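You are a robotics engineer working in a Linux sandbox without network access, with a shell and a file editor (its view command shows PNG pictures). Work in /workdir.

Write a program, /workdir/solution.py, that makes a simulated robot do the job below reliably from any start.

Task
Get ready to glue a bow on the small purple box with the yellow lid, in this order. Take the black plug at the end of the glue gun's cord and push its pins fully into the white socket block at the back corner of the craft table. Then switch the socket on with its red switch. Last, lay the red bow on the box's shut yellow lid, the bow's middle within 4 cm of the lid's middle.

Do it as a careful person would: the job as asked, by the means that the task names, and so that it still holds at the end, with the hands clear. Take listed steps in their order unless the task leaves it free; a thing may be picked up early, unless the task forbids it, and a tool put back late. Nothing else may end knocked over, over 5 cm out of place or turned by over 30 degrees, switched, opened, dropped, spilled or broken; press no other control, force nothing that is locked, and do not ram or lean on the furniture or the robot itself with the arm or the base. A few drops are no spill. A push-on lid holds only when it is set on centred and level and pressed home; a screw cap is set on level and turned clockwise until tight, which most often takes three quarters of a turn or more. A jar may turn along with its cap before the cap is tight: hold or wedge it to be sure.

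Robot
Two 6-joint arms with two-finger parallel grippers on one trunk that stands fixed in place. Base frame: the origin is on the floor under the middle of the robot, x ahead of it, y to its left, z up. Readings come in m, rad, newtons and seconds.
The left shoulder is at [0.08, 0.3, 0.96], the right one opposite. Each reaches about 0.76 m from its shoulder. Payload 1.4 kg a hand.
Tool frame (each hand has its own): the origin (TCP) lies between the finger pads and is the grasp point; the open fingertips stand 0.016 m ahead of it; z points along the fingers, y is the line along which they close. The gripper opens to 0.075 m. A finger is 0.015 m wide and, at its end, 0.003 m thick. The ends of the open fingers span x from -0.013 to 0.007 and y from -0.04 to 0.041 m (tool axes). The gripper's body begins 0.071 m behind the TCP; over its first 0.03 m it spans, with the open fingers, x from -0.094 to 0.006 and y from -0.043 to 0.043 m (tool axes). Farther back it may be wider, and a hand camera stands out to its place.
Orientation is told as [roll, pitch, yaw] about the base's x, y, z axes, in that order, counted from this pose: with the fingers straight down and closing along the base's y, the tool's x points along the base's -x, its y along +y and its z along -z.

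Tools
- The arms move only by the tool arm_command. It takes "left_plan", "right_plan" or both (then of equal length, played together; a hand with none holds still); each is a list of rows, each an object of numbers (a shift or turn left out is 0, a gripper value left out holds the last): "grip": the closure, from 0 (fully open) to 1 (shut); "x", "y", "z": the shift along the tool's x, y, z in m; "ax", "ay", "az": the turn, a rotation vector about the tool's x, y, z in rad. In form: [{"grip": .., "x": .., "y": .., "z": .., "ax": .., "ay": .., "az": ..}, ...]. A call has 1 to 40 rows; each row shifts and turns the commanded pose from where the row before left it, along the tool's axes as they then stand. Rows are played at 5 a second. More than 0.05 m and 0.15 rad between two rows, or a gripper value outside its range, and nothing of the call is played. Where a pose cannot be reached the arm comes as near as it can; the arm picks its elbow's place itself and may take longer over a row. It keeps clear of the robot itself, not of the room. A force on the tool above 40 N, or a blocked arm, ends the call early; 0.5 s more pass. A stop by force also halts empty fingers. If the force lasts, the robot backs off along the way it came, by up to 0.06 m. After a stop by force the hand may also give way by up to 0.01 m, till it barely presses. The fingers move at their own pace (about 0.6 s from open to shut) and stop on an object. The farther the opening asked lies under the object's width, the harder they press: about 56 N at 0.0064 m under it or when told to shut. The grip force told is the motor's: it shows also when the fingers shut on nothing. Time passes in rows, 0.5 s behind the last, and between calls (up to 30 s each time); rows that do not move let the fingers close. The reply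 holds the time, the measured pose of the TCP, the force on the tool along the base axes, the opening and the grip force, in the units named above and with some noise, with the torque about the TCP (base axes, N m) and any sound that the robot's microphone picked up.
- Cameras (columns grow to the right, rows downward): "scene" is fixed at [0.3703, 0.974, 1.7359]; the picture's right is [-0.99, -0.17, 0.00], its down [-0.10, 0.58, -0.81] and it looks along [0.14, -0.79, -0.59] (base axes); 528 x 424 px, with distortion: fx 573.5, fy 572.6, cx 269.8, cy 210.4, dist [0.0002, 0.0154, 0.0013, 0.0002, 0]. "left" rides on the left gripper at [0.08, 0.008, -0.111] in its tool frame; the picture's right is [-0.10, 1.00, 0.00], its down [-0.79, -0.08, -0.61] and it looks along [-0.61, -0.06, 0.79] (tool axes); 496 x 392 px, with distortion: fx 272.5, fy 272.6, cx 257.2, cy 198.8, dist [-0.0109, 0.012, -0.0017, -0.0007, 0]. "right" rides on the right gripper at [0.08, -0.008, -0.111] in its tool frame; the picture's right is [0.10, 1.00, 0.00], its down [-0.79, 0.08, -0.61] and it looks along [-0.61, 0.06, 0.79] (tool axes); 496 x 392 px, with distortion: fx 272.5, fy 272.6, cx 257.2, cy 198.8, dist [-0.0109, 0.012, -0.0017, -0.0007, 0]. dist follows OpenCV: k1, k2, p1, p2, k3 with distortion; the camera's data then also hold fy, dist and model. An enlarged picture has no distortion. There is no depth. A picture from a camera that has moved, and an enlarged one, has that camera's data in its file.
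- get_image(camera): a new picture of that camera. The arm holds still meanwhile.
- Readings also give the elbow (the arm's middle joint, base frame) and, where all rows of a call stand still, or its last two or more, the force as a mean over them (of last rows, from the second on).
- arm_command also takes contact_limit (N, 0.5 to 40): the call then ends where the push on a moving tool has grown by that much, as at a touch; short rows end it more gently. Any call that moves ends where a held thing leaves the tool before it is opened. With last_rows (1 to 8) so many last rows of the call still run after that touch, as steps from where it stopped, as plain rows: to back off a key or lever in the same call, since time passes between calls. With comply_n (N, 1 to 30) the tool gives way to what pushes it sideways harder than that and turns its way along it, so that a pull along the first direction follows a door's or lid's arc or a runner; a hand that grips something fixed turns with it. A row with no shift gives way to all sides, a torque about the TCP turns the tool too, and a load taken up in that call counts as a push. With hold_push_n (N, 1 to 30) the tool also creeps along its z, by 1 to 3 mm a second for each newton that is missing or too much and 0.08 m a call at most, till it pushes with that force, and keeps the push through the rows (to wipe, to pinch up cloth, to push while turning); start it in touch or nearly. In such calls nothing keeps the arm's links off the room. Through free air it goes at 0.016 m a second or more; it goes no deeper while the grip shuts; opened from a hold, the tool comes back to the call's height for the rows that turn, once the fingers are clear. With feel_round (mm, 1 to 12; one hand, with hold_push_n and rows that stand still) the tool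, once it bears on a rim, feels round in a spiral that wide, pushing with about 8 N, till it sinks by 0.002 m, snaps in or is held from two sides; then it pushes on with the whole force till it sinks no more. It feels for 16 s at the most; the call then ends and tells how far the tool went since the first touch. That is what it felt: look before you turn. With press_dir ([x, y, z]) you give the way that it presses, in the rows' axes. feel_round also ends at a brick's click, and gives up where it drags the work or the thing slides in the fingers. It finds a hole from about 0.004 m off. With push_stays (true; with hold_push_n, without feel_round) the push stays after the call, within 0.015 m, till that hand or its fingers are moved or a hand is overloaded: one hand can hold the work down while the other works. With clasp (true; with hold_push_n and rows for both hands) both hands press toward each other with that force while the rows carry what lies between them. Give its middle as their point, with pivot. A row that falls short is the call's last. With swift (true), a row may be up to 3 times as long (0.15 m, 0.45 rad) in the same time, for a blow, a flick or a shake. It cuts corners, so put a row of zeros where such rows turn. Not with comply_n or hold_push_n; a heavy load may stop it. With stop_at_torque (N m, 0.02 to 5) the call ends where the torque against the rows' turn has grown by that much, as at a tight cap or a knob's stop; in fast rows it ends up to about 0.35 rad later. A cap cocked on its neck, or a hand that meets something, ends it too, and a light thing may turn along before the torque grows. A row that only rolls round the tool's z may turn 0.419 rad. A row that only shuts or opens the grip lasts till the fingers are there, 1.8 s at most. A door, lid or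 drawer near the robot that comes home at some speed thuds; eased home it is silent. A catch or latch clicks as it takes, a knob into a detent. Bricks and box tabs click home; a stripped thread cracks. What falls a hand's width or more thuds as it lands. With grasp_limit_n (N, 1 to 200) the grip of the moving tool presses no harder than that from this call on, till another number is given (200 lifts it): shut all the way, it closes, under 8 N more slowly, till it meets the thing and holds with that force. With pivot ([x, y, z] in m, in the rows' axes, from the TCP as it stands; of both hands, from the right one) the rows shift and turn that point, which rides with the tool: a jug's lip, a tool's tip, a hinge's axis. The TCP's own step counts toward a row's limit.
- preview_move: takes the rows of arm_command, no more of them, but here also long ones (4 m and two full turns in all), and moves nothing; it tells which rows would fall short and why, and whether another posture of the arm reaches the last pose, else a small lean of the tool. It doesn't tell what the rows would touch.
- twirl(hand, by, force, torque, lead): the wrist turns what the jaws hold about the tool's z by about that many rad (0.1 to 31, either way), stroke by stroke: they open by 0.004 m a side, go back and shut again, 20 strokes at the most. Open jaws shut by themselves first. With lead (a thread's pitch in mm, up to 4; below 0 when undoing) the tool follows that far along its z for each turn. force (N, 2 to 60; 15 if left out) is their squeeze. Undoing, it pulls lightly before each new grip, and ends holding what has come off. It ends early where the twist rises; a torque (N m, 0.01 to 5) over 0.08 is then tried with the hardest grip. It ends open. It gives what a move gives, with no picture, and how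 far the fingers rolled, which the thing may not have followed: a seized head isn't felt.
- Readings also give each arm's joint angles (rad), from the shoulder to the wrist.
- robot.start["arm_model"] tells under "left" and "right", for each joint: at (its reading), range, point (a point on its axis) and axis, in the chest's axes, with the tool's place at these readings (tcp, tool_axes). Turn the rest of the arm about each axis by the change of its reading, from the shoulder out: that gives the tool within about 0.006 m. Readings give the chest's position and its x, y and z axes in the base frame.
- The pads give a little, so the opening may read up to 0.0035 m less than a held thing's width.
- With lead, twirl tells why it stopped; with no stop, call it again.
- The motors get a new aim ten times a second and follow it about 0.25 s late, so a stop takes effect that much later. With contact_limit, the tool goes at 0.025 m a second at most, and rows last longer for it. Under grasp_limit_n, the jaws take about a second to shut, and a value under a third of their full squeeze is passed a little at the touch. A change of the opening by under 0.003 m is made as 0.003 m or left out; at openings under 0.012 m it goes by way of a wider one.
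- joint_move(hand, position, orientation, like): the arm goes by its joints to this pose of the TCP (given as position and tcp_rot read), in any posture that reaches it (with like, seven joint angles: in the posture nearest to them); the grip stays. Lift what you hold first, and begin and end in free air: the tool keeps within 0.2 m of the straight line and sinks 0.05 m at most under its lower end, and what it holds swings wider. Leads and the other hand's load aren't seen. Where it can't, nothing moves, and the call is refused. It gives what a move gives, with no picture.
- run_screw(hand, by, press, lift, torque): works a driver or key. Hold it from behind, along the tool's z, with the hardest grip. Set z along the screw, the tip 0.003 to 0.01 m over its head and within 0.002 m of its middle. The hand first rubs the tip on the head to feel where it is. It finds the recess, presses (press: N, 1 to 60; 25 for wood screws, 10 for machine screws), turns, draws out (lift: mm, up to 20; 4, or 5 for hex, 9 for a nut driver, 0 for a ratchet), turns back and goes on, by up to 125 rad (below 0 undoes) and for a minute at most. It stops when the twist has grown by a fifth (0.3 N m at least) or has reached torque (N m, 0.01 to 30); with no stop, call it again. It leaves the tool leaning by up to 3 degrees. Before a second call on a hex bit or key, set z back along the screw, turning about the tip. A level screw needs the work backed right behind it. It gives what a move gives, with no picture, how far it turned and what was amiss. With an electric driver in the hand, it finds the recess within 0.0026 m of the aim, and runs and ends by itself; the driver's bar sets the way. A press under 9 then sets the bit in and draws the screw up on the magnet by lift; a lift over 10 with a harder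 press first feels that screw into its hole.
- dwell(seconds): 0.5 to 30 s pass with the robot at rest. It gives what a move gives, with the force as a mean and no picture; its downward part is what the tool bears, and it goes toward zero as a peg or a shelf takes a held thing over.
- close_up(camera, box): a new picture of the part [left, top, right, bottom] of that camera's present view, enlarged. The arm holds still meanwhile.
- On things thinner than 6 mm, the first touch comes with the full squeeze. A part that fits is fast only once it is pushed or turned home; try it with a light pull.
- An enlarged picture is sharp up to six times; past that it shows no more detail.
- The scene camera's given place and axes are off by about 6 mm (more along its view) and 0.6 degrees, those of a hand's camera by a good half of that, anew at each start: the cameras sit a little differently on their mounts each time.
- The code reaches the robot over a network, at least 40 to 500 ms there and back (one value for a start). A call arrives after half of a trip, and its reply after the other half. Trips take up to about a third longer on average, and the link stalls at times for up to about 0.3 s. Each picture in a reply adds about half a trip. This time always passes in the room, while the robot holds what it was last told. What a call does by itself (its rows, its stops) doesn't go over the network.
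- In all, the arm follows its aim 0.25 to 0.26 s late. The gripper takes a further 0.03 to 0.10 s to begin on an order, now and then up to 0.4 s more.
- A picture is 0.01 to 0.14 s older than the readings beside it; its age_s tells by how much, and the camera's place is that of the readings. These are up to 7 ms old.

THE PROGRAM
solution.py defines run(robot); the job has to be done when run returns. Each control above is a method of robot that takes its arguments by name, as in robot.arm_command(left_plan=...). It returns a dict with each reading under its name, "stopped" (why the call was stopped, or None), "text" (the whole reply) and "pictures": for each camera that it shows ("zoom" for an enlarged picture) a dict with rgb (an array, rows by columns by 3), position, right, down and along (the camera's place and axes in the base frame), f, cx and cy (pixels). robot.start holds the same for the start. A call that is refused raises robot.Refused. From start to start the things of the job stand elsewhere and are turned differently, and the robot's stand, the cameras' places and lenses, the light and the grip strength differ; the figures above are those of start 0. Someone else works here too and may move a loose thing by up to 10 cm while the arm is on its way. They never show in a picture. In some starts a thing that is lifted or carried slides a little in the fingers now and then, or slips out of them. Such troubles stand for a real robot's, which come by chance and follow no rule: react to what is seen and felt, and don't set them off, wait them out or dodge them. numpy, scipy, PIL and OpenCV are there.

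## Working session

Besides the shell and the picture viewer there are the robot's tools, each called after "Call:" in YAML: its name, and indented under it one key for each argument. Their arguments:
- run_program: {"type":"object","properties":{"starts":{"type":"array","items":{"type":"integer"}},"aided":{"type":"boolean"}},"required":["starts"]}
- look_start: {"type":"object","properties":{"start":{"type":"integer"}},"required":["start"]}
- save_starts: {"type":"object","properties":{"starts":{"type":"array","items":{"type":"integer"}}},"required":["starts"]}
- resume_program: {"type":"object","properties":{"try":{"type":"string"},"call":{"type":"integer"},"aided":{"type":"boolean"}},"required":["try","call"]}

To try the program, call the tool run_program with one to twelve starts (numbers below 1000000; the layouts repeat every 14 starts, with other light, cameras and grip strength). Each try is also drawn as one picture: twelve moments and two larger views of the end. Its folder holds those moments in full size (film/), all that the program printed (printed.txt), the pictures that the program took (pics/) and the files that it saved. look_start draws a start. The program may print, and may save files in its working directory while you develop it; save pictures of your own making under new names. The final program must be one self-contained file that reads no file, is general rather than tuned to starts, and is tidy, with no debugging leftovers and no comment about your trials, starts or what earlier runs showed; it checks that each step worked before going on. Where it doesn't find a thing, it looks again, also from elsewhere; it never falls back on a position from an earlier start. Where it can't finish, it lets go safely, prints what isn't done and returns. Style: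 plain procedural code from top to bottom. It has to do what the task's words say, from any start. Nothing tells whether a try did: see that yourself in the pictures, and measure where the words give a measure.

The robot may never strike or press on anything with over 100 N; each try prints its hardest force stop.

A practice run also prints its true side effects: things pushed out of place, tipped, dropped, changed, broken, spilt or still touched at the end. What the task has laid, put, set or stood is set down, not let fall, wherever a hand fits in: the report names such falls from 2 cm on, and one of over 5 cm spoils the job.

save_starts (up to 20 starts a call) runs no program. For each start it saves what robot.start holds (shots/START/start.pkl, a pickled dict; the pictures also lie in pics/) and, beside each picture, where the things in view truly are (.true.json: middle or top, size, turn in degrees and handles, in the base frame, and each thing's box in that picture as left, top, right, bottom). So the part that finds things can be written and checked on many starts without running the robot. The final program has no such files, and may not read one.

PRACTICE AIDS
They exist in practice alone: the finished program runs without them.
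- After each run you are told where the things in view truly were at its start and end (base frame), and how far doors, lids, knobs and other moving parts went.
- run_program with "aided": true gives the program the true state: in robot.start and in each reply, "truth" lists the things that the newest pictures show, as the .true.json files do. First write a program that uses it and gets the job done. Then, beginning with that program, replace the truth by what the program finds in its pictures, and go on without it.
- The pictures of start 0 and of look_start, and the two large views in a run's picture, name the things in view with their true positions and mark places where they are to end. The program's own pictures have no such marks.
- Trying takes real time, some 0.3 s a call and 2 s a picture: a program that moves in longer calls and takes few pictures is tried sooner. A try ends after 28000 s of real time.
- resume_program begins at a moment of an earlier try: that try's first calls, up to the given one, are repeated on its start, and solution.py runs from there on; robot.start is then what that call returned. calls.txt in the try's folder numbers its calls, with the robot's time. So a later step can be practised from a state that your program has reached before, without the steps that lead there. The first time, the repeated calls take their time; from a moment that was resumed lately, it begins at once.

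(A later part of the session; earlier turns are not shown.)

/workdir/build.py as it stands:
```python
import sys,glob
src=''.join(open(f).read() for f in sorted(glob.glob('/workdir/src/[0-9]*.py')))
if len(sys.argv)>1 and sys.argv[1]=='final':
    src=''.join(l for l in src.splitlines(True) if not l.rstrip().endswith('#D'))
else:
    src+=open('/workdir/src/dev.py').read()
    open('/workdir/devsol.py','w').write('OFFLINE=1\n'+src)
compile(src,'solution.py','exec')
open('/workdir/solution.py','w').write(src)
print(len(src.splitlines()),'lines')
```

```bash
cd /workdir && python3 build.py && wc -l src/*.py && cat src/00_head.py src/10_arms.py
```

```text
1293 lines
   73 src/00_head.py
  247 src/10_arms.py
  150 src/20_pics.py
  120 src/30_socket.py
  120 src/40_plug.py
  228 src/50_plugin.py
   33 src/60_switch.py
  226 src/70_bow.py
   27 src/90_run.py
   69 src/dev.py
 1293 total
"""Plug in the glue gun, switch the socket on, and lay the red bow on the yellow lid.

The left hand does the plug and the switch, the right hand the bow. The readings
of a hand are some degrees and millimetres off, so every fine step is steered by
the hand's own camera, against things of known shape.
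"""
import cv2
import numpy as np
from scipy.ndimage import map_coordinates
from scipy.optimize import least_squares
from scipy.spatial.transform import Rotation

# Furniture and things (m).
CHEST_Z, TABLE_Z, FACE_Z, LID_Z, SHELF_Z = 0.82, 0.76, 0.802, 0.951, 1.26
SHELF_OVERHANG = 0.04                           # how far the shelf reaches out past the socket
RING_RADIUS, HOLE_RADIUS, PIN_OFFSET = 0.02475, 0.003, 0.0095
ROCKER_AT = np.array([0, -0.068, 0])            # from the socket's middle; +x is its ON end
ROCKER_LENGTH = 0.036
PLUG_HALF, PLUG_ROUND = np.array([0.01965, 0.01765, 0.01165]), 0.006
PIN_TIPS = np.array([0, 0, -0.031])             # plug axes: the cord leaves along -x, the pins point along -z
PIN_RADIUS = 0.0024
LID_HALF, LID_THICKNESS = np.array([0.1, 0.07]), 0.006
BOW_HEIGHT = 0.007                              # of the middle of its loops
BOW_Z = CHEST_Z + BOW_HEIGHT

# The arms.
JOINTS = [0, 1, 3, 4, 5, 6]
STIFFNESS = np.array([80.0, 80, 80, 10, 10, 10])            # N m per rad that a joint lags its aim
FRICTION = np.array([3.0, 17, 11, 9, 5, 5]) / 1000          # lag at which a joint begins to move (rad)
FINGERS_DOWN = np.diag([-1.0, 1, -1])
FULL_OPENING = 0.075
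FINGERTIP = np.array([0.002, 0, 0.016])                     # tool axes
WRIST, WRIST_RADIUS = np.array([-0.055, 0, -0.24]), 0.085
UP = np.array([0.0, 0, 1])

state = {}      # the robot, its latest readings and the cameras' data
arms = {}       # for each hand: its model, its aim, and the correction of its readings
heard = []      # what the microphone has picked up


class GiveUp(Exception):
    """A step could not be done."""


def unit(v):
    return v / np.linalg.norm(v, axis=-1, keepdims=True)


def turn(vector):
    return Rotation.from_rotvec(vector).as_matrix()


def turn_vector(matrix):
    return Rotation.from_matrix(matrix).as_rotvec()


def about_z(degrees):
    return turn([0, 0, np.radians(degrees)])


def about_y(degrees):
    return turn([0, np.radians(degrees), 0])


def heading(v):
    return np.degrees(np.arctan2(v[1], v[0]))


def leaning(azimuth, lean):
    """Tool axes with the fingers leaning from straight down toward an azimuth (degrees)."""
    return about_z(azimuth) @ about_y(-lean) @ FINGERS_DOWN


# ---------------------------------------------------------------- arms

def call(name, **arguments):
    reply = getattr(state['robot'], name)(**arguments)
    state.update(reply)
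    heard.extend(line for line in reply['text'].splitlines() if line.startswith('heard'))
    return reply


def set_up(robot):
    state.update(robot.start, robot=robot, cameras=robot.start['pictures'], shelf_x=0.5)
    chest = np.array(robot.start['chest position'])
    for hand in ('left', 'right'):
        model = robot.start['arm_model'][hand]
        limits = np.array(model['range'])[JOINTS] + [0.04, -0.04]
        limits[2, 0] = 0.45                     # the elbow stays bent
        p, R = read_pose(hand)
        t, axes = camera_pose(robot.start['pictures'][hand])
        arms[hand] = dict(at=np.array(model['at'])[JOINTS], limits=limits,
                          points=np.array(model['point'])[JOINTS] + chest,
                          axes=unit(np.array(model['axis'])[JOINTS]),
                          tcp=np.array(model['tcp']) + chest,
                          tool=Rotation.from_matrix(np.array(model['tool_axes']).T).as_matrix(),
                          lens=R.T @ (t - p), lens_axes=axes @ R,
                          turn=np.eye(3), shift=np.zeros(3), aim_known=False)
        arms[hand]['aim'] = joints(hand)


def read_pose(hand):
    R = Rotation.from_euler('xyz', state[hand + '_tcp_rot']).as_matrix() @ FINGERS_DOWN
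    return np.array(state[hand + '_position']), R


def pose(hand):
    """The tool's pose, with what the camera has shown of the readings' error put right."""
    p, R = read_pose(hand)
    return p + arms[hand]['shift'], arms[hand]['turn'] @ R


def forward(hand, q):
    """The pose read at these joint angles, and its Jacobian."""
    arm = arms[hand]
    R, t, points, axes = np.eye(3), np.zeros(3), [], []
    for point, axis, step in zip(arm['points'], arm['axes'], turn(arm['axes'] * (q - arm['at'])[:, None])):
        points.append(R @ point + t)
        axes.append(R @ axis)
        t, R = R @ (point - step @ point) + t, R @ step
    p = R @ arm['tcp'] + t
    return p, R @ arm['tool'], np.vstack([np.cross(axes, p - np.array(points)).T, np.transpose(axes)])


def inverse(hand, p, R, q):
    """Joint angles, from q on, that come nearest to reading this pose, and whether they get there."""
    low, high = arms[hand]['limits'].T
    for _ in range(40):
        here, axes, J = forward(hand, q)
        error = np.r_[p - here, turn_vector(R @ axes.T)]
        if np.linalg.norm(error) < 1e-5:
            return q, True
        J[3:], error[3:] = 0.2 * J[3:], 0.2 * error[3:]
        step = np.linalg.solve(J.T @ J + 1e-5 * np.eye(6), J.T @ error)
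        J[:, ((q <= low) & (step < 0)) | ((q >= high) & (step > 0))] = 0
        step = np.linalg.solve(J.T @ J + 1e-5 * np.eye(6), J.T @ error)
        q = np.clip(q + step / max(1, np.abs(step).max() / 0.3), low, high)
        if np.abs(step).max() < 1e-5:
            break
    return q, False


def joints(hand):
    """The joint angles now, finer than their own readings."""
    q = np.array(state[hand + '_joint angles'])[JOINTS]
    p, R = read_pose(hand)
    here, axes, J = forward(hand, q)
    return q + np.linalg.solve(J.T @ J + 1e-5 * np.eye(6), J.T @ np.r_[p - here, turn_vector(R @ axes.T)])


def solve(hand, p, R, q):
    return inverse(hand, p - arms[hand]['shift'], arms[hand]['turn'].T @ R, q)


def under_shelf(p, R):
    """Whether the wrist would come too near the shelf at this pose."""
    wrist = p + R @ WRIST
    return np.hypot(max(state['shelf_x'] - wrist[0], 0), max(SHELF_Z - wrist[2], 0)) < WRIST_RADIUS


def room(hand, p, R):
    """How far the joints are from their limits at this pose (rad); negative out of reach."""
    q, reached = solve(hand, p, R, np.array([0, 0.7, 1.4, 0.6, 1.57, 0]))
    low, high = arms[hand]['limits'].T
    return np.minimum(q - low, high - q).min() if reached and not under_shelf(p, R) else -1.0


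def send(hand, aims, **options):
    """Play a list of joint aims, a row each or more. Returns why it stopped, or None."""
    arm, rows = arms[hand], []
    p, R, _ = forward(hand, arm['aim'])
    for start, end in zip([arm['aim']] + aims, aims):
        there, axes, _ = forward(hand, end)
        count = int(max(np.linalg.norm(there - p) / 0.044, np.linalg.norm(turn_vector(R.T @ axes)) / 0.13)) + 1
        for i in range(1, count + 1):
            there, axes, _ = forward(hand, start + (end - start) * i / count)
            values = np.r_[R.T @ (there - p), turn_vector(R.T @ axes)]
            rows.append(dict(zip(('x', 'y', 'z', 'ax', 'ay', 'az'), values.tolist())))
            p, R = there, axes
    for first in range(0, len(rows), 40):
        stopped = call('arm_command', **{hand + '_plan': rows[first:first + 40]}, **options)['stopped']
        if stopped:
            trace('stop', hand, stopped)  #D
            arm.update(aim=joints(hand), aim_known=False)
            return stopped
    arm['aim'] = aims[-1]
    return None


def renew_aim(hand):
    """Rows are relative, so after a stop the aim is set anew by one absolute move (in free air)."""
    arm = arms[hand]
    if not arm['aim_known']:
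        p, R, _ = forward(hand, arm['aim'])
        try:
            call('joint_move', hand=hand, position=p.tolist(),
                 orientation=Rotation.from_matrix(R @ FINGERS_DOWN).as_euler('xyz').tolist())
            arm['aim_known'] = not state['stopped']
        except state['robot'].Refused as refusal:
            print('the aim was not renewed:', refusal)


def travel(hand, p, R, pace=0.03, **options):
    """Go straight to a pose, leading each joint by its friction. Returns why it stopped, or None."""
    here, axes = pose(hand)
    swing = turn_vector(R @ axes.T)
    count = int(max(np.linalg.norm(p - here), 0.3 * np.linalg.norm(swing)) / pace) + 1
    q = joints(hand)
    lead, aims = np.clip(arms[hand]['aim'] - q, -FRICTION, FRICTION), []
    for s in np.arange(1, count + 1) / count:
        last, q = q, solve(hand, here + s * (p - here), turn(s * swing) @ axes, q)[0]
        lead = np.clip(lead + q - last, -FRICTION, FRICTION)
        aims.append(q + lead)
    return send(hand, aims + aims[-1:], **options)


def nudge(hand, shift, swing=(0, 0, 0)):
    """Move the aim a little, with no more joint travel than is needed."""
    arm = arms[hand]
    weights = 1 / np.array([0.001] * 3 + [0.008] * 3)
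    J = forward(hand, joints(hand))[2] * weights[:, None]
    step = np.linalg.solve(J.T @ J + np.eye(6) / 0.03 ** 2, J.T @ (np.r_[shift, swing] * weights))
    return send(hand, [arm['aim'] + step] * 2)


def press(hand, newtons):
    """Press straight down for a moment and let up again.

    The joints are soft, the wrist most of all, so each is aimed past its place
    by just the torque that it has to bear; else the tool would skate forward.
    """
    q = joints(hand)
    load = -forward(hand, q)[2][2] * newtons / STIFFNESS
    ramp = np.linspace(0, 1, 4 + newtons // 10)
    return send(hand, [q + s * load for s in np.r_[ramp[1:], 1, 1, ramp[-2::-1], 0]])


def touch_down(hand, p, lowest):
    """Lower the tool toward p in small steps till it meets something. False if it sinks to lowest under p.

    The aim has to go some centimetres on, or the joints' friction would pass for a touch.
    """
    heights, sounds = [pose(hand)[0][2]], len(heard)
    while heights[-1] > p[2] - lowest and len(heights) < 30:
        if nudge(hand, np.r_[0.3 * (p - pose(hand)[0])[:2], -0.004]) or len(heard) > sounds:
            return True
        heights.append(pose(hand)[0][2])
        if len(heights) > 6 and heights[-7] - heights[-1] < 0.003:
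            trace('down', (np.array(heights) - p[2]) * 1000)  #D
            nudge(hand, 0.016 * UP)
            return True
    return False


def back_off(hand, distance):
    """Draw the fingers up and back from what they stand round."""
    p, R = pose(hand)
    travel(hand, p + distance * unit(UP - R[:, 2]), R, pace=0.015)
    renew_aim(hand)


def grip(hand, opening, **options):
    call('arm_command', **{hand + '_plan': [{'grip': 1 - opening / FULL_OPENING}]}, **options)
    if state['stopped']:
        arms[hand].update(aim=joints(hand), aim_known=False)
    return state[hand + '_finger_gap']


def aloft(p, R, z):
    """The place at height z or more over p, drawn back as far as the shelf makes needful."""
    p = np.r_[p[:2], max(p[2], z)]
    while under_shelf(p, R):
        p[0] -= 0.005
    return p


def rise(hand, z):
    p, R = pose(hand)
    return travel(hand, aloft(p, R, z), R) if p[2] < z - 0.01 else None


def cross_over(hand, p, R, z):
    """Go to a pose by way of a height that is clear of the things between."""
    stopped = rise(hand, z) or travel(hand, aloft(p, R, z), R)
    if not stopped:
        renew_aim(hand)
    return stopped or (travel(hand, p, R) if p[2] < z - 0.002 else None)


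def take_hold(hand, **options):
    """Shut the fingers on a thing, and note where it came from."""
    arms[hand]['origin'] = read_pose(hand)
    grip(hand, 0, **options)


def holds(hand):
    return state[hand + '_finger_force'] > 5 and state[hand + '_finger_gap'] > 0.004


def let_go(hand):
    """Open the fingers and draw them clear."""
    grip(hand, min(state[hand + '_finger_gap'] + 0.025, FULL_OPENING))
    back_off(hand, 0.06)


def put_back(hand):
    """Set what the hand holds down where it came from."""
    if holds(hand):
        p, R = arms[hand]['origin']
        p, R = p + arms[hand]['shift'], arms[hand]['turn'] @ R
        cross_over(hand, p + 0.015 * UP, R, 1.02 if hand == 'right' else 0.93)
        touch_down(hand, p, 0.02)
        let_go(hand)


def park(hand):
    rise(hand, min(pose(hand)[0][2] + 0.06, 1.0))
    cross_over(hand, np.array([0.33, 0.36 if hand == 'left' else -0.36, 1.07]), leaning(0, 25), 1.0)
```

```bash
cd /workdir && cat src/20_pics.py src/30_socket.py src/40_plug.py
```

```text
# ---------------------------------------------------------------- pictures

def camera_pose(picture):
    """A camera's place, and its right, down and along axes as rows."""
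    axes = np.array([picture['right'], picture['down'], picture['along']], float)
    return np.array(picture['position'], float), Rotation.from_matrix(axes).as_matrix()


def make_view(picture, camera):
    """A picture without distortion, with its camera's corrected pose (and the tool's, for a hand)."""
    rgb, f, c = picture['rgb'], picture['f'], np.array([picture['cx'], picture['cy']])
    if picture.get('dist') is not None:
        given = np.array([[f, 0, c[0]], [0, picture['fy'], c[1]], [0, 0, 1]])
        plain = np.array([[f, 0, c[0]], [0, f, c[1]], [0, 0, 1]])
        maps = cv2.initUndistortRectifyMap(given, np.array(picture['dist'], float), None, plain,
                                           rgb.shape[1::-1], cv2.CV_32FC1)
        rgb = cv2.remap(rgb, *maps, cv2.INTER_LINEAR, borderMode=cv2.BORDER_REPLICATE)
    t, R = camera_pose(picture)
    if camera in arms:
        arm = arms[camera]
        lens = R.T @ arm['lens_axes'] @ arm['lens']
        t, R = t - lens + arm['shift'] + arm['turn'] @ lens, R @ arm['turn'].T
    return dict(rgb=cv2.GaussianBlur(rgb.astype(np.float32), (0, 0), 0.7), R=R, t=t, f=f, c=c, camera=camera)


def tool_of(view):
    arm = arms[view['camera']]
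    R = view['R'].T @ arm['lens_axes']
    return view['t'] - R @ arm['lens'], R


def moved(view, x):
    """The view with its camera turned by x[:3] and shifted by x[3:6]."""
    return dict(view, R=view['R'] @ turn(x[:3]).T, t=view['t'] + x[3:6])


def correct_readings(view, better):
    """Take over a better pose of a hand's camera as the correction of that hand's readings."""
    arm = arms[view['camera']]
    arm['turn'] = turn(turn_vector(better['R'].T @ view['R'] @ arm['turn']))
    arm['shift'] = arm['shift'] + tool_of(better)[0] - tool_of(view)[0]


def project(view, points):
    d = (points - view['t']) @ view['R'].T
    return view['c'] + view['f'] * d[..., :2] / np.maximum(d[..., 2:], 1e-3)


def on_level(view, pixels, z):
    """Where the rays through these pixels meet a level plane."""
    rays = np.concatenate([(pixels - view['c']) / view['f'], np.ones(pixels.shape[:-1] + (1,))], -1) @ view['R']
    return view['t'] + rays * (z - view['t'][2]) / np.minimum(rays[..., 2:], -1e-3)


def sample(image, pixels):
    if image.ndim == 3:
        return np.stack([sample(image[..., k], pixels) for k in range(3)], -1)
    return map_coordinates(image, [pixels[..., 1], pixels[..., 0]], order=1, mode='nearest')


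def in_picture(view, pixels):
    return np.all((pixels > 2) & (pixels < np.array(view['rgb'].shape[1::-1]) - 3), axis=-1)


def whole_view(camera):
    return make_view(call('get_image', camera=camera)['pictures'][camera], camera)


def close_view(camera, point, radius):
    """An enlarged picture of what lies within a radius of a point."""
    lens = make_view(dict(state['cameras'][camera], dist=None), camera)
    if camera in arms:
        p, R = pose(camera)
        lens.update(t=p + R @ arms[camera]['lens'], R=arms[camera]['lens_axes'] @ R.T)
    size = np.array(lens['rgb'].shape[1::-1])
    depth = max((point - lens['t']) @ lens['R'][2], 0.01)
    half = size * np.clip(radius * lens['f'] / depth / size[1], 1 / 12, 0.49)
    middle = np.clip(project(lens, point), half, size - half)
    box = [int(v) for v in np.r_[middle - half, middle + half]]
    return make_view(call('close_up', camera=camera, box=box)['pictures']['zoom'], camera)


def look_pose(hand, point, distance, swing=0):
    """A tool pose from which the hand's camera sees a point clear of the fingers, as steeply as can be reached."""
    arm = arms[hand]
    azimuth = heading(point - arm['points'][0]) + swing
    sight = arm['lens'] + distance * unit(np.array([0, -0.33, 1])) @ arm['lens_axes']
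    for lean in range(27, 60, 4):
        R = leaning(azimuth, lean)
        if room(hand, point - R @ sight, R) > 0.05:
            break
    return point - R @ sight, R


def colour_mask(view, name):
    r, g, b = np.moveaxis(view['rgb'] / white_of(view), -1, 0)
    if name == 'red':
        return (r > 1.9 * g) & (r > 1.7 * b) & (g < 1.45 * b) & (r > 0.22)
    if name == 'yellow':
        return (g > 2 * b) & (g > 0.68 * r) & (r > 0.95 * g) & (r > 0.22)
    return np.maximum(np.maximum(r, g), b) < 0.42


def white_of(view):
    """The colour of the room's white surfaces in this picture."""
    pixels = view['rgb'][::4, ::4].reshape(-1, 3)
    pale = pixels[(pixels.min(1) > 0.65 * pixels.max(1)) & (pixels.min(1) > 70)]
    return np.median(pale, 0) if len(pale) > 100 else np.full(3, 140.0)


def blobs(view, mask, z, area, cell=0.002, join=0.0, thin=0.0):
    """The patches of a mask as they lie on a level plane, within area = (x0, x1, y0, y1).

    Gaps narrower than join are closed, and parts narrower than thin are left out.
    """
    x, y = np.meshgrid(np.arange(*area[:2], cell), np.arange(*area[2:], cell), indexing='ij')
    grid = np.stack([x, y, np.full_like(x, z)], -1)
    pixels = project(view, grid)
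    plan = ((sample(mask.astype(np.float32), pixels) > 0.5) & in_picture(view, pixels)).astype(np.uint8)
    for operation, width in ((cv2.MORPH_CLOSE, join), (cv2.MORPH_OPEN, thin)):
        if width:
            disc = cv2.getStructuringElement(cv2.MORPH_ELLIPSE, (int(width / cell) | 1,) * 2)
            plan = cv2.morphologyEx(plan, operation, disc)
    count, labels, stats, _ = cv2.connectedComponentsWithStats(plan)
    found = []
    for i in range(1, count):
        if stats[i, cv2.CC_STAT_AREA] >= 8:
            points = grid[labels == i]
            spread, directions = np.linalg.eigh(np.cov(points[:, :2].T))
            width, length = np.sqrt(12 * np.maximum(spread, 0))
            found.append(dict(at=points.mean(0), area=len(points) * cell ** 2, length=length, width=width,
                              heading=heading(directions[:, 1]), points=points))
    return found


def around(point, radius):
    return point[0] - radius, point[0] + radius, point[1] - radius, point[1] + radius


def search(hand, spots, recognise, what):
    """Look with the scene camera, then with the hand's from several places, till a thing is recognised."""
    for spot in [None] + spots + [None]:
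        if spot is not None:
            cross_over(hand, *look_pose(hand, np.array(spot), 0.36), 1.0)
        found = recognise(whole_view('scene' if spot is None else hand))
        if found is not None:
            return found
    raise GiveUp(what + ' was not found')


# ---------------------------------------------------------------- the socket
# A socket is a dict: 'at' is the middle of its face, 'axes' has x toward ON and y along the holes.

def see_holes(view, near, radius):
    """The socket, known by two dark holes in line with the red rocker; None if they don't show."""
    grey = view['rgb'].mean(2)
    ground = cv2.medianBlur(grey.astype(np.uint8), 31)
    area = around(near, radius)
    holes = [b['at'] for b in blobs(view, grey < 0.65 * ground, FACE_Z, area, 0.0005)
             if b['width'] > 0.003 and b['length'] < 0.011]
    rockers = [b['at'] for b in blobs(view, colour_mask(view, 'red'), FACE_Z + 0.007, area) if b['area'] > 2e-4]
    for one in holes:
        for other in holes:
            span, middle = one - other, (one + other) / 2
            rocker = middle + span * ROCKER_AT[1] / (2 * PIN_OFFSET)
            if 0.015 < np.linalg.norm(span) < 0.025 and any(np.linalg.norm(r - rocker) < 0.02 for r in rockers):
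                return dict(at=middle, axes=about_z(heading(span) - 90), holes=np.array([one, other]))
    return None


def recognise_socket(view):
    for blob in blobs(view, colour_mask(view, 'red'), FACE_Z + 0.007, (0.3, 0.85, 0.05, 0.7)):
        if 1.5e-4 < blob['area'] < 2.5e-3:
            socket = see_holes(close_view(view['camera'], blob['at'], 0.11), blob['at'], 0.13)
            if socket is not None:
                return socket
    return None


def fit_socket(view, socket, x, slack):
    """The view with its camera moved (from x on) so that the ring and the holes fall on their pictures.

    slack is how far the camera may be turned from its reading (rad). None if the ring doesn't show.
    """
    grey, white = view['rgb'].mean(2), white_of(view).mean()
    angles = np.radians(np.r_[np.arange(0, 360, 4), np.arange(0, 720, 24)])
    is_ring = np.arange(len(angles)) < 90
    outward = np.c_[np.cos(angles), np.sin(angles), 0 * angles]
    side = np.where(is_ring, 0, np.where(angles < 6.28, 1, -1))
    centres = socket['at'] + side[:, None] * PIN_OFFSET * socket['axes'][:, 1]
    radii = np.where(is_ring, RING_RADIUS, HOLE_RADIUS)
    index = np.arange(len(angles))

    for reach in (0.008, 0.003, 0.0012, 0.0007):
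        steps = np.linspace(-1, 1, 81) * np.where(is_ring, reach, min(reach, 0.0015))[:, None]

        def pixels_at(offset):
            return project(moved(view, x), centres[:, None] + outward[:, None] * (radii[:, None] + steps + offset)[..., None])

        pixels = pixels_at(0)
        inner, outer = sample(grey, pixels_at(-0.0012)), sample(grey, pixels_at(0.0012))
        line = np.minimum(inner, outer) - sample(grey, pixels) - np.abs(inner - outer) / 2
        rim = sample(grey, pixels_at(0.0003)) - sample(grey, pixels_at(-0.0003))
        strength = np.where(is_ring[:, None], line * (inner > 0.5 * white), rim * (inner < 0.6 * outer) * (reach < 0.004))
        best = strength.argmax(1)
        seen = pixels[index, best]
        good = (strength[index, best] > 0.035 * white) & in_picture(view, seen)
        if (good & is_ring).sum() < 25:
            return None

        def misfit(x):
            trial = moved(view, x)
            edge = centres + unit(on_level(trial, seen, FACE_Z) - centres) * radii[:, None]
            along = unit(project(trial, edge + 0.01 * np.cross(UP, edge - centres)) - project(trial, edge))
            off = project(trial, edge) - seen
            return (off[:, 0] * along[:, 1] - off[:, 1] * along[:, 0])[good]

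        x = robust_fit(misfit, x, [slack] * 3 + [0.02] * 3, max(0.4, 400 * reach))
    error = np.abs(misfit(x))[is_ring[good]]
    trace('ring', (error < 0.7).sum(), good[90:].sum(), np.degrees(x[:3]), x[3:] * 1000)  #D
    return moved(view, x) if (error < 0.7).sum() >= 28 else None


def robust_fit(misfit, x, slack, scale):
    """Least squares that makes light of misfits over scale (px); x is held near zero within slack."""
    def residuals(step):
        error = misfit(x + step) / scale
        return np.r_[np.sign(error) * np.sqrt(np.log1p(error ** 2)) * 0.6, (x + step) / slack]
    return x + least_squares(residuals, 0 * x, x_scale=slack, max_nfev=25).x


def sight_socket(socket, fresh=False):
    """Look at the socket with the left hand and correct its readings by it. Returns the view, or None.

    With fresh, the socket's place is taken anew from the picture too.
    """
    view = close_view('left', socket['at'] + socket['axes'] @ ROCKER_AT / 3, 0.09)
    seen = see_holes(view, socket['at'], 0.14)
    if seen is None:
        return None
    if fresh:
        socket.update(at=seen['at'], axes=seen['axes'])
    holes = socket['at'] + np.outer([PIN_OFFSET, -PIN_OFFSET], socket['axes'][:, 1])
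    pixels = project(view, seen['holes'])
    x = least_squares(lambda x: np.r_[(project(moved(view, x), holes) - pixels).ravel(), x[:3] / 0.05, x[3:] / 0.02],
                      np.zeros(6)).x
    better = fit_socket(view, socket, x, 0.08)
    if better is None:
        return None
    correct_readings(view, better)
    if fresh:
        drift = arms['left']['shift'] * [1, 1, 0]
        socket['at'], better['t'] = socket['at'] - drift, better['t'] - drift
        arms['left']['shift'] -= drift
    socket['correction'] = {key: arms['left'][key].copy() for key in ('turn', 'shift')}
    return better


def find_socket():
    socket = search('left', [(0.62, 0.35, FACE_Z), (0.55, 0.25, FACE_Z), (0.6, 0.48, FACE_Z)],
                    recognise_socket, 'the socket')
    for distance, swing in ((0.22, 0), (0.26, 15), (0.2, -15), (0.3, 0)):
        state['shelf_x'] = socket['at'][0] - SHELF_OVERHANG
        cross_over('left', *look_pose('left', socket['at'], distance, swing), 0.97)
        if sight_socket(socket, fresh=True) is not None:
            trace('socket', socket['at'], heading(socket['axes'][:, 0]), np.degrees(turn_vector(arms['left']['turn'])), arms['left']['shift'], truth('table socket'))  #D
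            return socket
    raise GiveUp('the socket could not be measured')


# ---------------------------------------------------------------- seeing the plug
# A plug is a pair: the middle of its body, and its axes.

def outline(view, plug, at, half, radius, count):
    """Points on the silhouette of a rounded box of the plug (plug axes), with their normals in the picture."""
    centre, axes = plug
    eye = axes.T @ (view['t'] - centre) - at
    sight = -unit(eye)
    across = unit(np.cross(sight, [0.3, 0.5, 0.81]))
    angles = np.linspace(0, 2 * np.pi, 241)[:, None]
    normals = ring = np.cos(angles) * across + np.sin(angles) * np.cross(sight, across)
    for _ in range(5):
        sine = np.minimum((np.abs(normals) @ (half - radius) + radius) / np.linalg.norm(eye), 0.9)[:, None]
        normals = ring * np.sqrt(1 - sine ** 2) - sight * sine
    points = at + np.sign(normals) * (half - radius) + radius * normals
    way = np.r_[0, np.cumsum(np.linalg.norm(np.diff(project(view, centre + points @ axes.T), axis=0), axis=1))]
    stops = (np.arange(count) + 0.5) * way[-1] / count
    points, normals = (np.stack([np.interp(stops, way, v[:, k]) for k in range(3)], 1) for v in (points, normals))
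    return points, unit((normals @ axes.T @ view['R'].T)[:, :2])


def plug_edges(view, plug, reach):
    """The outlines of the body and the pins, and how strong an edge the picture has along their normals."""
    centre, axes = plug
    points, normals = outline(view, plug, np.zeros(3), PLUG_HALF, PLUG_ROUND, 100)
    body = project(view, centre + points @ axes.T).astype(np.float32)
    for side in (1, -1):
        pin, facing = outline(view, plug, np.array([0, side * PIN_OFFSET, -0.0205]),
                              np.array([PIN_RADIUS, PIN_RADIUS, 0.0105]), PIN_RADIUS, 30)
        free = [cv2.pointPolygonTest(body, tuple(u), True) < -4 for u in project(view, centre + pin @ axes.T).tolist()]
        points, normals = np.vstack([points, pin[free]]), np.vstack([normals, facing[free]])
    pixels = project(view, centre + points @ axes.T)
    scale = view['f'] / ((centre - view['t']) @ view['R'][2])
    steps = np.arange(-int(2 * reach * scale) - 5, int(2 * reach * scale) + 6) / 2
    colours = sample(view['rgb'], pixels[:, None] + steps[:, None] * normals[:, None]) / white_of(view)
    inner, outer = colours[:, :-6], colours[:, 6:]
    strength = np.sqrt(((outer - inner) ** 2).mean(2)) * in_picture(view, pixels)[:, None]
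    strength[:100] *= np.where(outer.mean(2) > inner.mean(2), 1, 0.4)[:100] * (inner.min(2) < 0.85)[:100]
    strength[100:] *= (np.minimum(inner, outer).mean(2) > 0.35)[100:]
    return points, normals, pixels, steps[3:-3], strength


def fit_plug(view, plug, reach, slack, pitches=(0,)):
    """Fit the plug to a close view, from a guess up to reach off. Returns it and the share of its outline that fits.

    slack is how far it may be turned from the guess about its own axes (rad).
    """
    centre, axes = plug
    depth = (centre - view['t']) @ view['R'][2]
    grid = np.arange(-reach, reach + 1e-6, 0.0005) * view['f'] / depth
    shifts = np.stack(np.meshgrid(grid, grid), -1).reshape(-1, 2)
    best = (-1, plug)
    for pitch in pitches:
        for nearer in (0.92, 0.96, 1, 1.04, 1.08):
            trial = view['t'] + (centre - view['t']) * nearer, axes @ about_y(pitch)
            _, normals, _, steps, strength = plug_edges(view, trial, 1.6 * reach)
            votes = cv2.blur(np.minimum(strength[:100], 0.15), (7, 1))
            columns = np.clip(((shifts @ normals[:100].T - steps[0]) * 2 + 0.5).astype(int), 0, len(steps) - 1)
            score = votes[np.arange(100), columns].sum(1)
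            if score.max() > best[0]:
                shift = shifts[score.argmax()] @ view['R'][:2] * depth * nearer / view['f']
                best = score.max(), (trial[0] + shift, trial[1])
    start = best[1][0]
    x = np.r_[np.zeros(3), turn_vector(axes.T @ best[1][1])]
    for near in (0.0015, 0.001, 0.0005, 0.0004):
        points, normals, pixels, steps, strength = plug_edges(view, (start + x[:3], axes @ turn(x[3:])), near)
        peak = np.clip(strength.argmax(1), 1, len(steps) - 2)
        before, top, after = (strength[np.arange(len(peak)), peak + k] for k in (-1, 0, 1))
        good = (top > 0.035) & (top >= before) & (top >= after)
        offset = steps[peak] + (before - after) / np.minimum(4 * (before - 2 * top + after), -1e-9)
        seen = pixels + offset[:, None] * normals

        def misfit(x):
            return ((project(view, start + x[:3] + points @ (axes @ turn(x[3:])).T) - seen) * normals).sum(1)[good]

        x = robust_fit(misfit, x, np.r_[[0.01] * 3, slack], max(0.5, 0.4 * near * view['f'] / depth))
    share = (np.abs(misfit(x))[:good[:100].sum()] < 1).sum() / 100
    return (start + x[:3], axes @ turn(x[3:])), share


def silhouette(view, plug):
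    """The body and the cord's sleeve as two polygons in the picture."""
    parts = ((np.zeros(3), PLUG_HALF, PLUG_ROUND), (np.array([-0.024, 0, 0]), np.array([0.01, 0.005, 0.005]), 0.004))
    return [project(view, plug[0] + outline(view, plug, *part, 24)[0] @ plug[1].T) for part in parts]


def see_plug(view, near):
    """The plug's pose from a close view, found by its dark shape alone; None if it doesn't show."""
    scale = view['f'] / ((near - view['t']) @ view['R'][2])
    shrink = min(1, 1200 / scale)
    dark = cv2.resize(colour_mask(view, 'black').astype(np.float32), None, fx=shrink, fy=shrink,
                      interpolation=cv2.INTER_AREA)
    size = int(0.04 * scale * shrink)
    dark = np.pad(dark, size)
    guesses = []
    for yaw in range(0, 360, 10):
        shape = np.zeros((2 * size + 1,) * 2, np.uint8)
        for polygon in silhouette(view, (near, about_z(yaw))):
            cv2.fillPoly(shape, [np.int32(((polygon - project(view, near)) * shrink + size) * 16)], 1, shift=4)
        border = cv2.dilate(shape, np.ones((int(0.006 * scale * shrink) | 1,) * 2)) - shape
        score = cv2.matchTemplate(dark, (shape - 1.0 * border).astype(np.float32), cv2.TM_CCORR) / shape.sum()
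        _, top, _, pixel = cv2.minMaxLoc(score)
        guesses.append((top, on_level(view, (np.array(pixel) + 0.5) / shrink - 0.5, near[2]), about_z(yaw)))
    top, centre, axes = max(guesses, key=lambda guess: guess[0])
    plug, share = fit_plug(view, (centre, axes), 0.004, [0.08, 0.08, 0.2])
    trace('see_plug', top, share, plug[0], heading(plug[1][:, 0]), np.degrees(np.arccos(plug[1][2, 2])), truth('glue gun plug'))  #D
    return plug if top > 0.8 and share > 0.6 else None


def recognise_plug(view):
    z = CHEST_Z - PIN_TIPS[2]
    found = blobs(view, colour_mask(view, 'black'), z, (0.15, 0.8, -0.25, 0.6), thin=0.02)
    for blob in sorted(found, key=lambda b: abs(b['area'] - 1.9e-3))[:4]:
        if 7e-4 < blob['area'] < 4.5e-3:
            plug = see_plug(close_view(view['camera'], blob['at'], 0.055), blob['at'])
            if plug is not None:
                return plug
    return None
```

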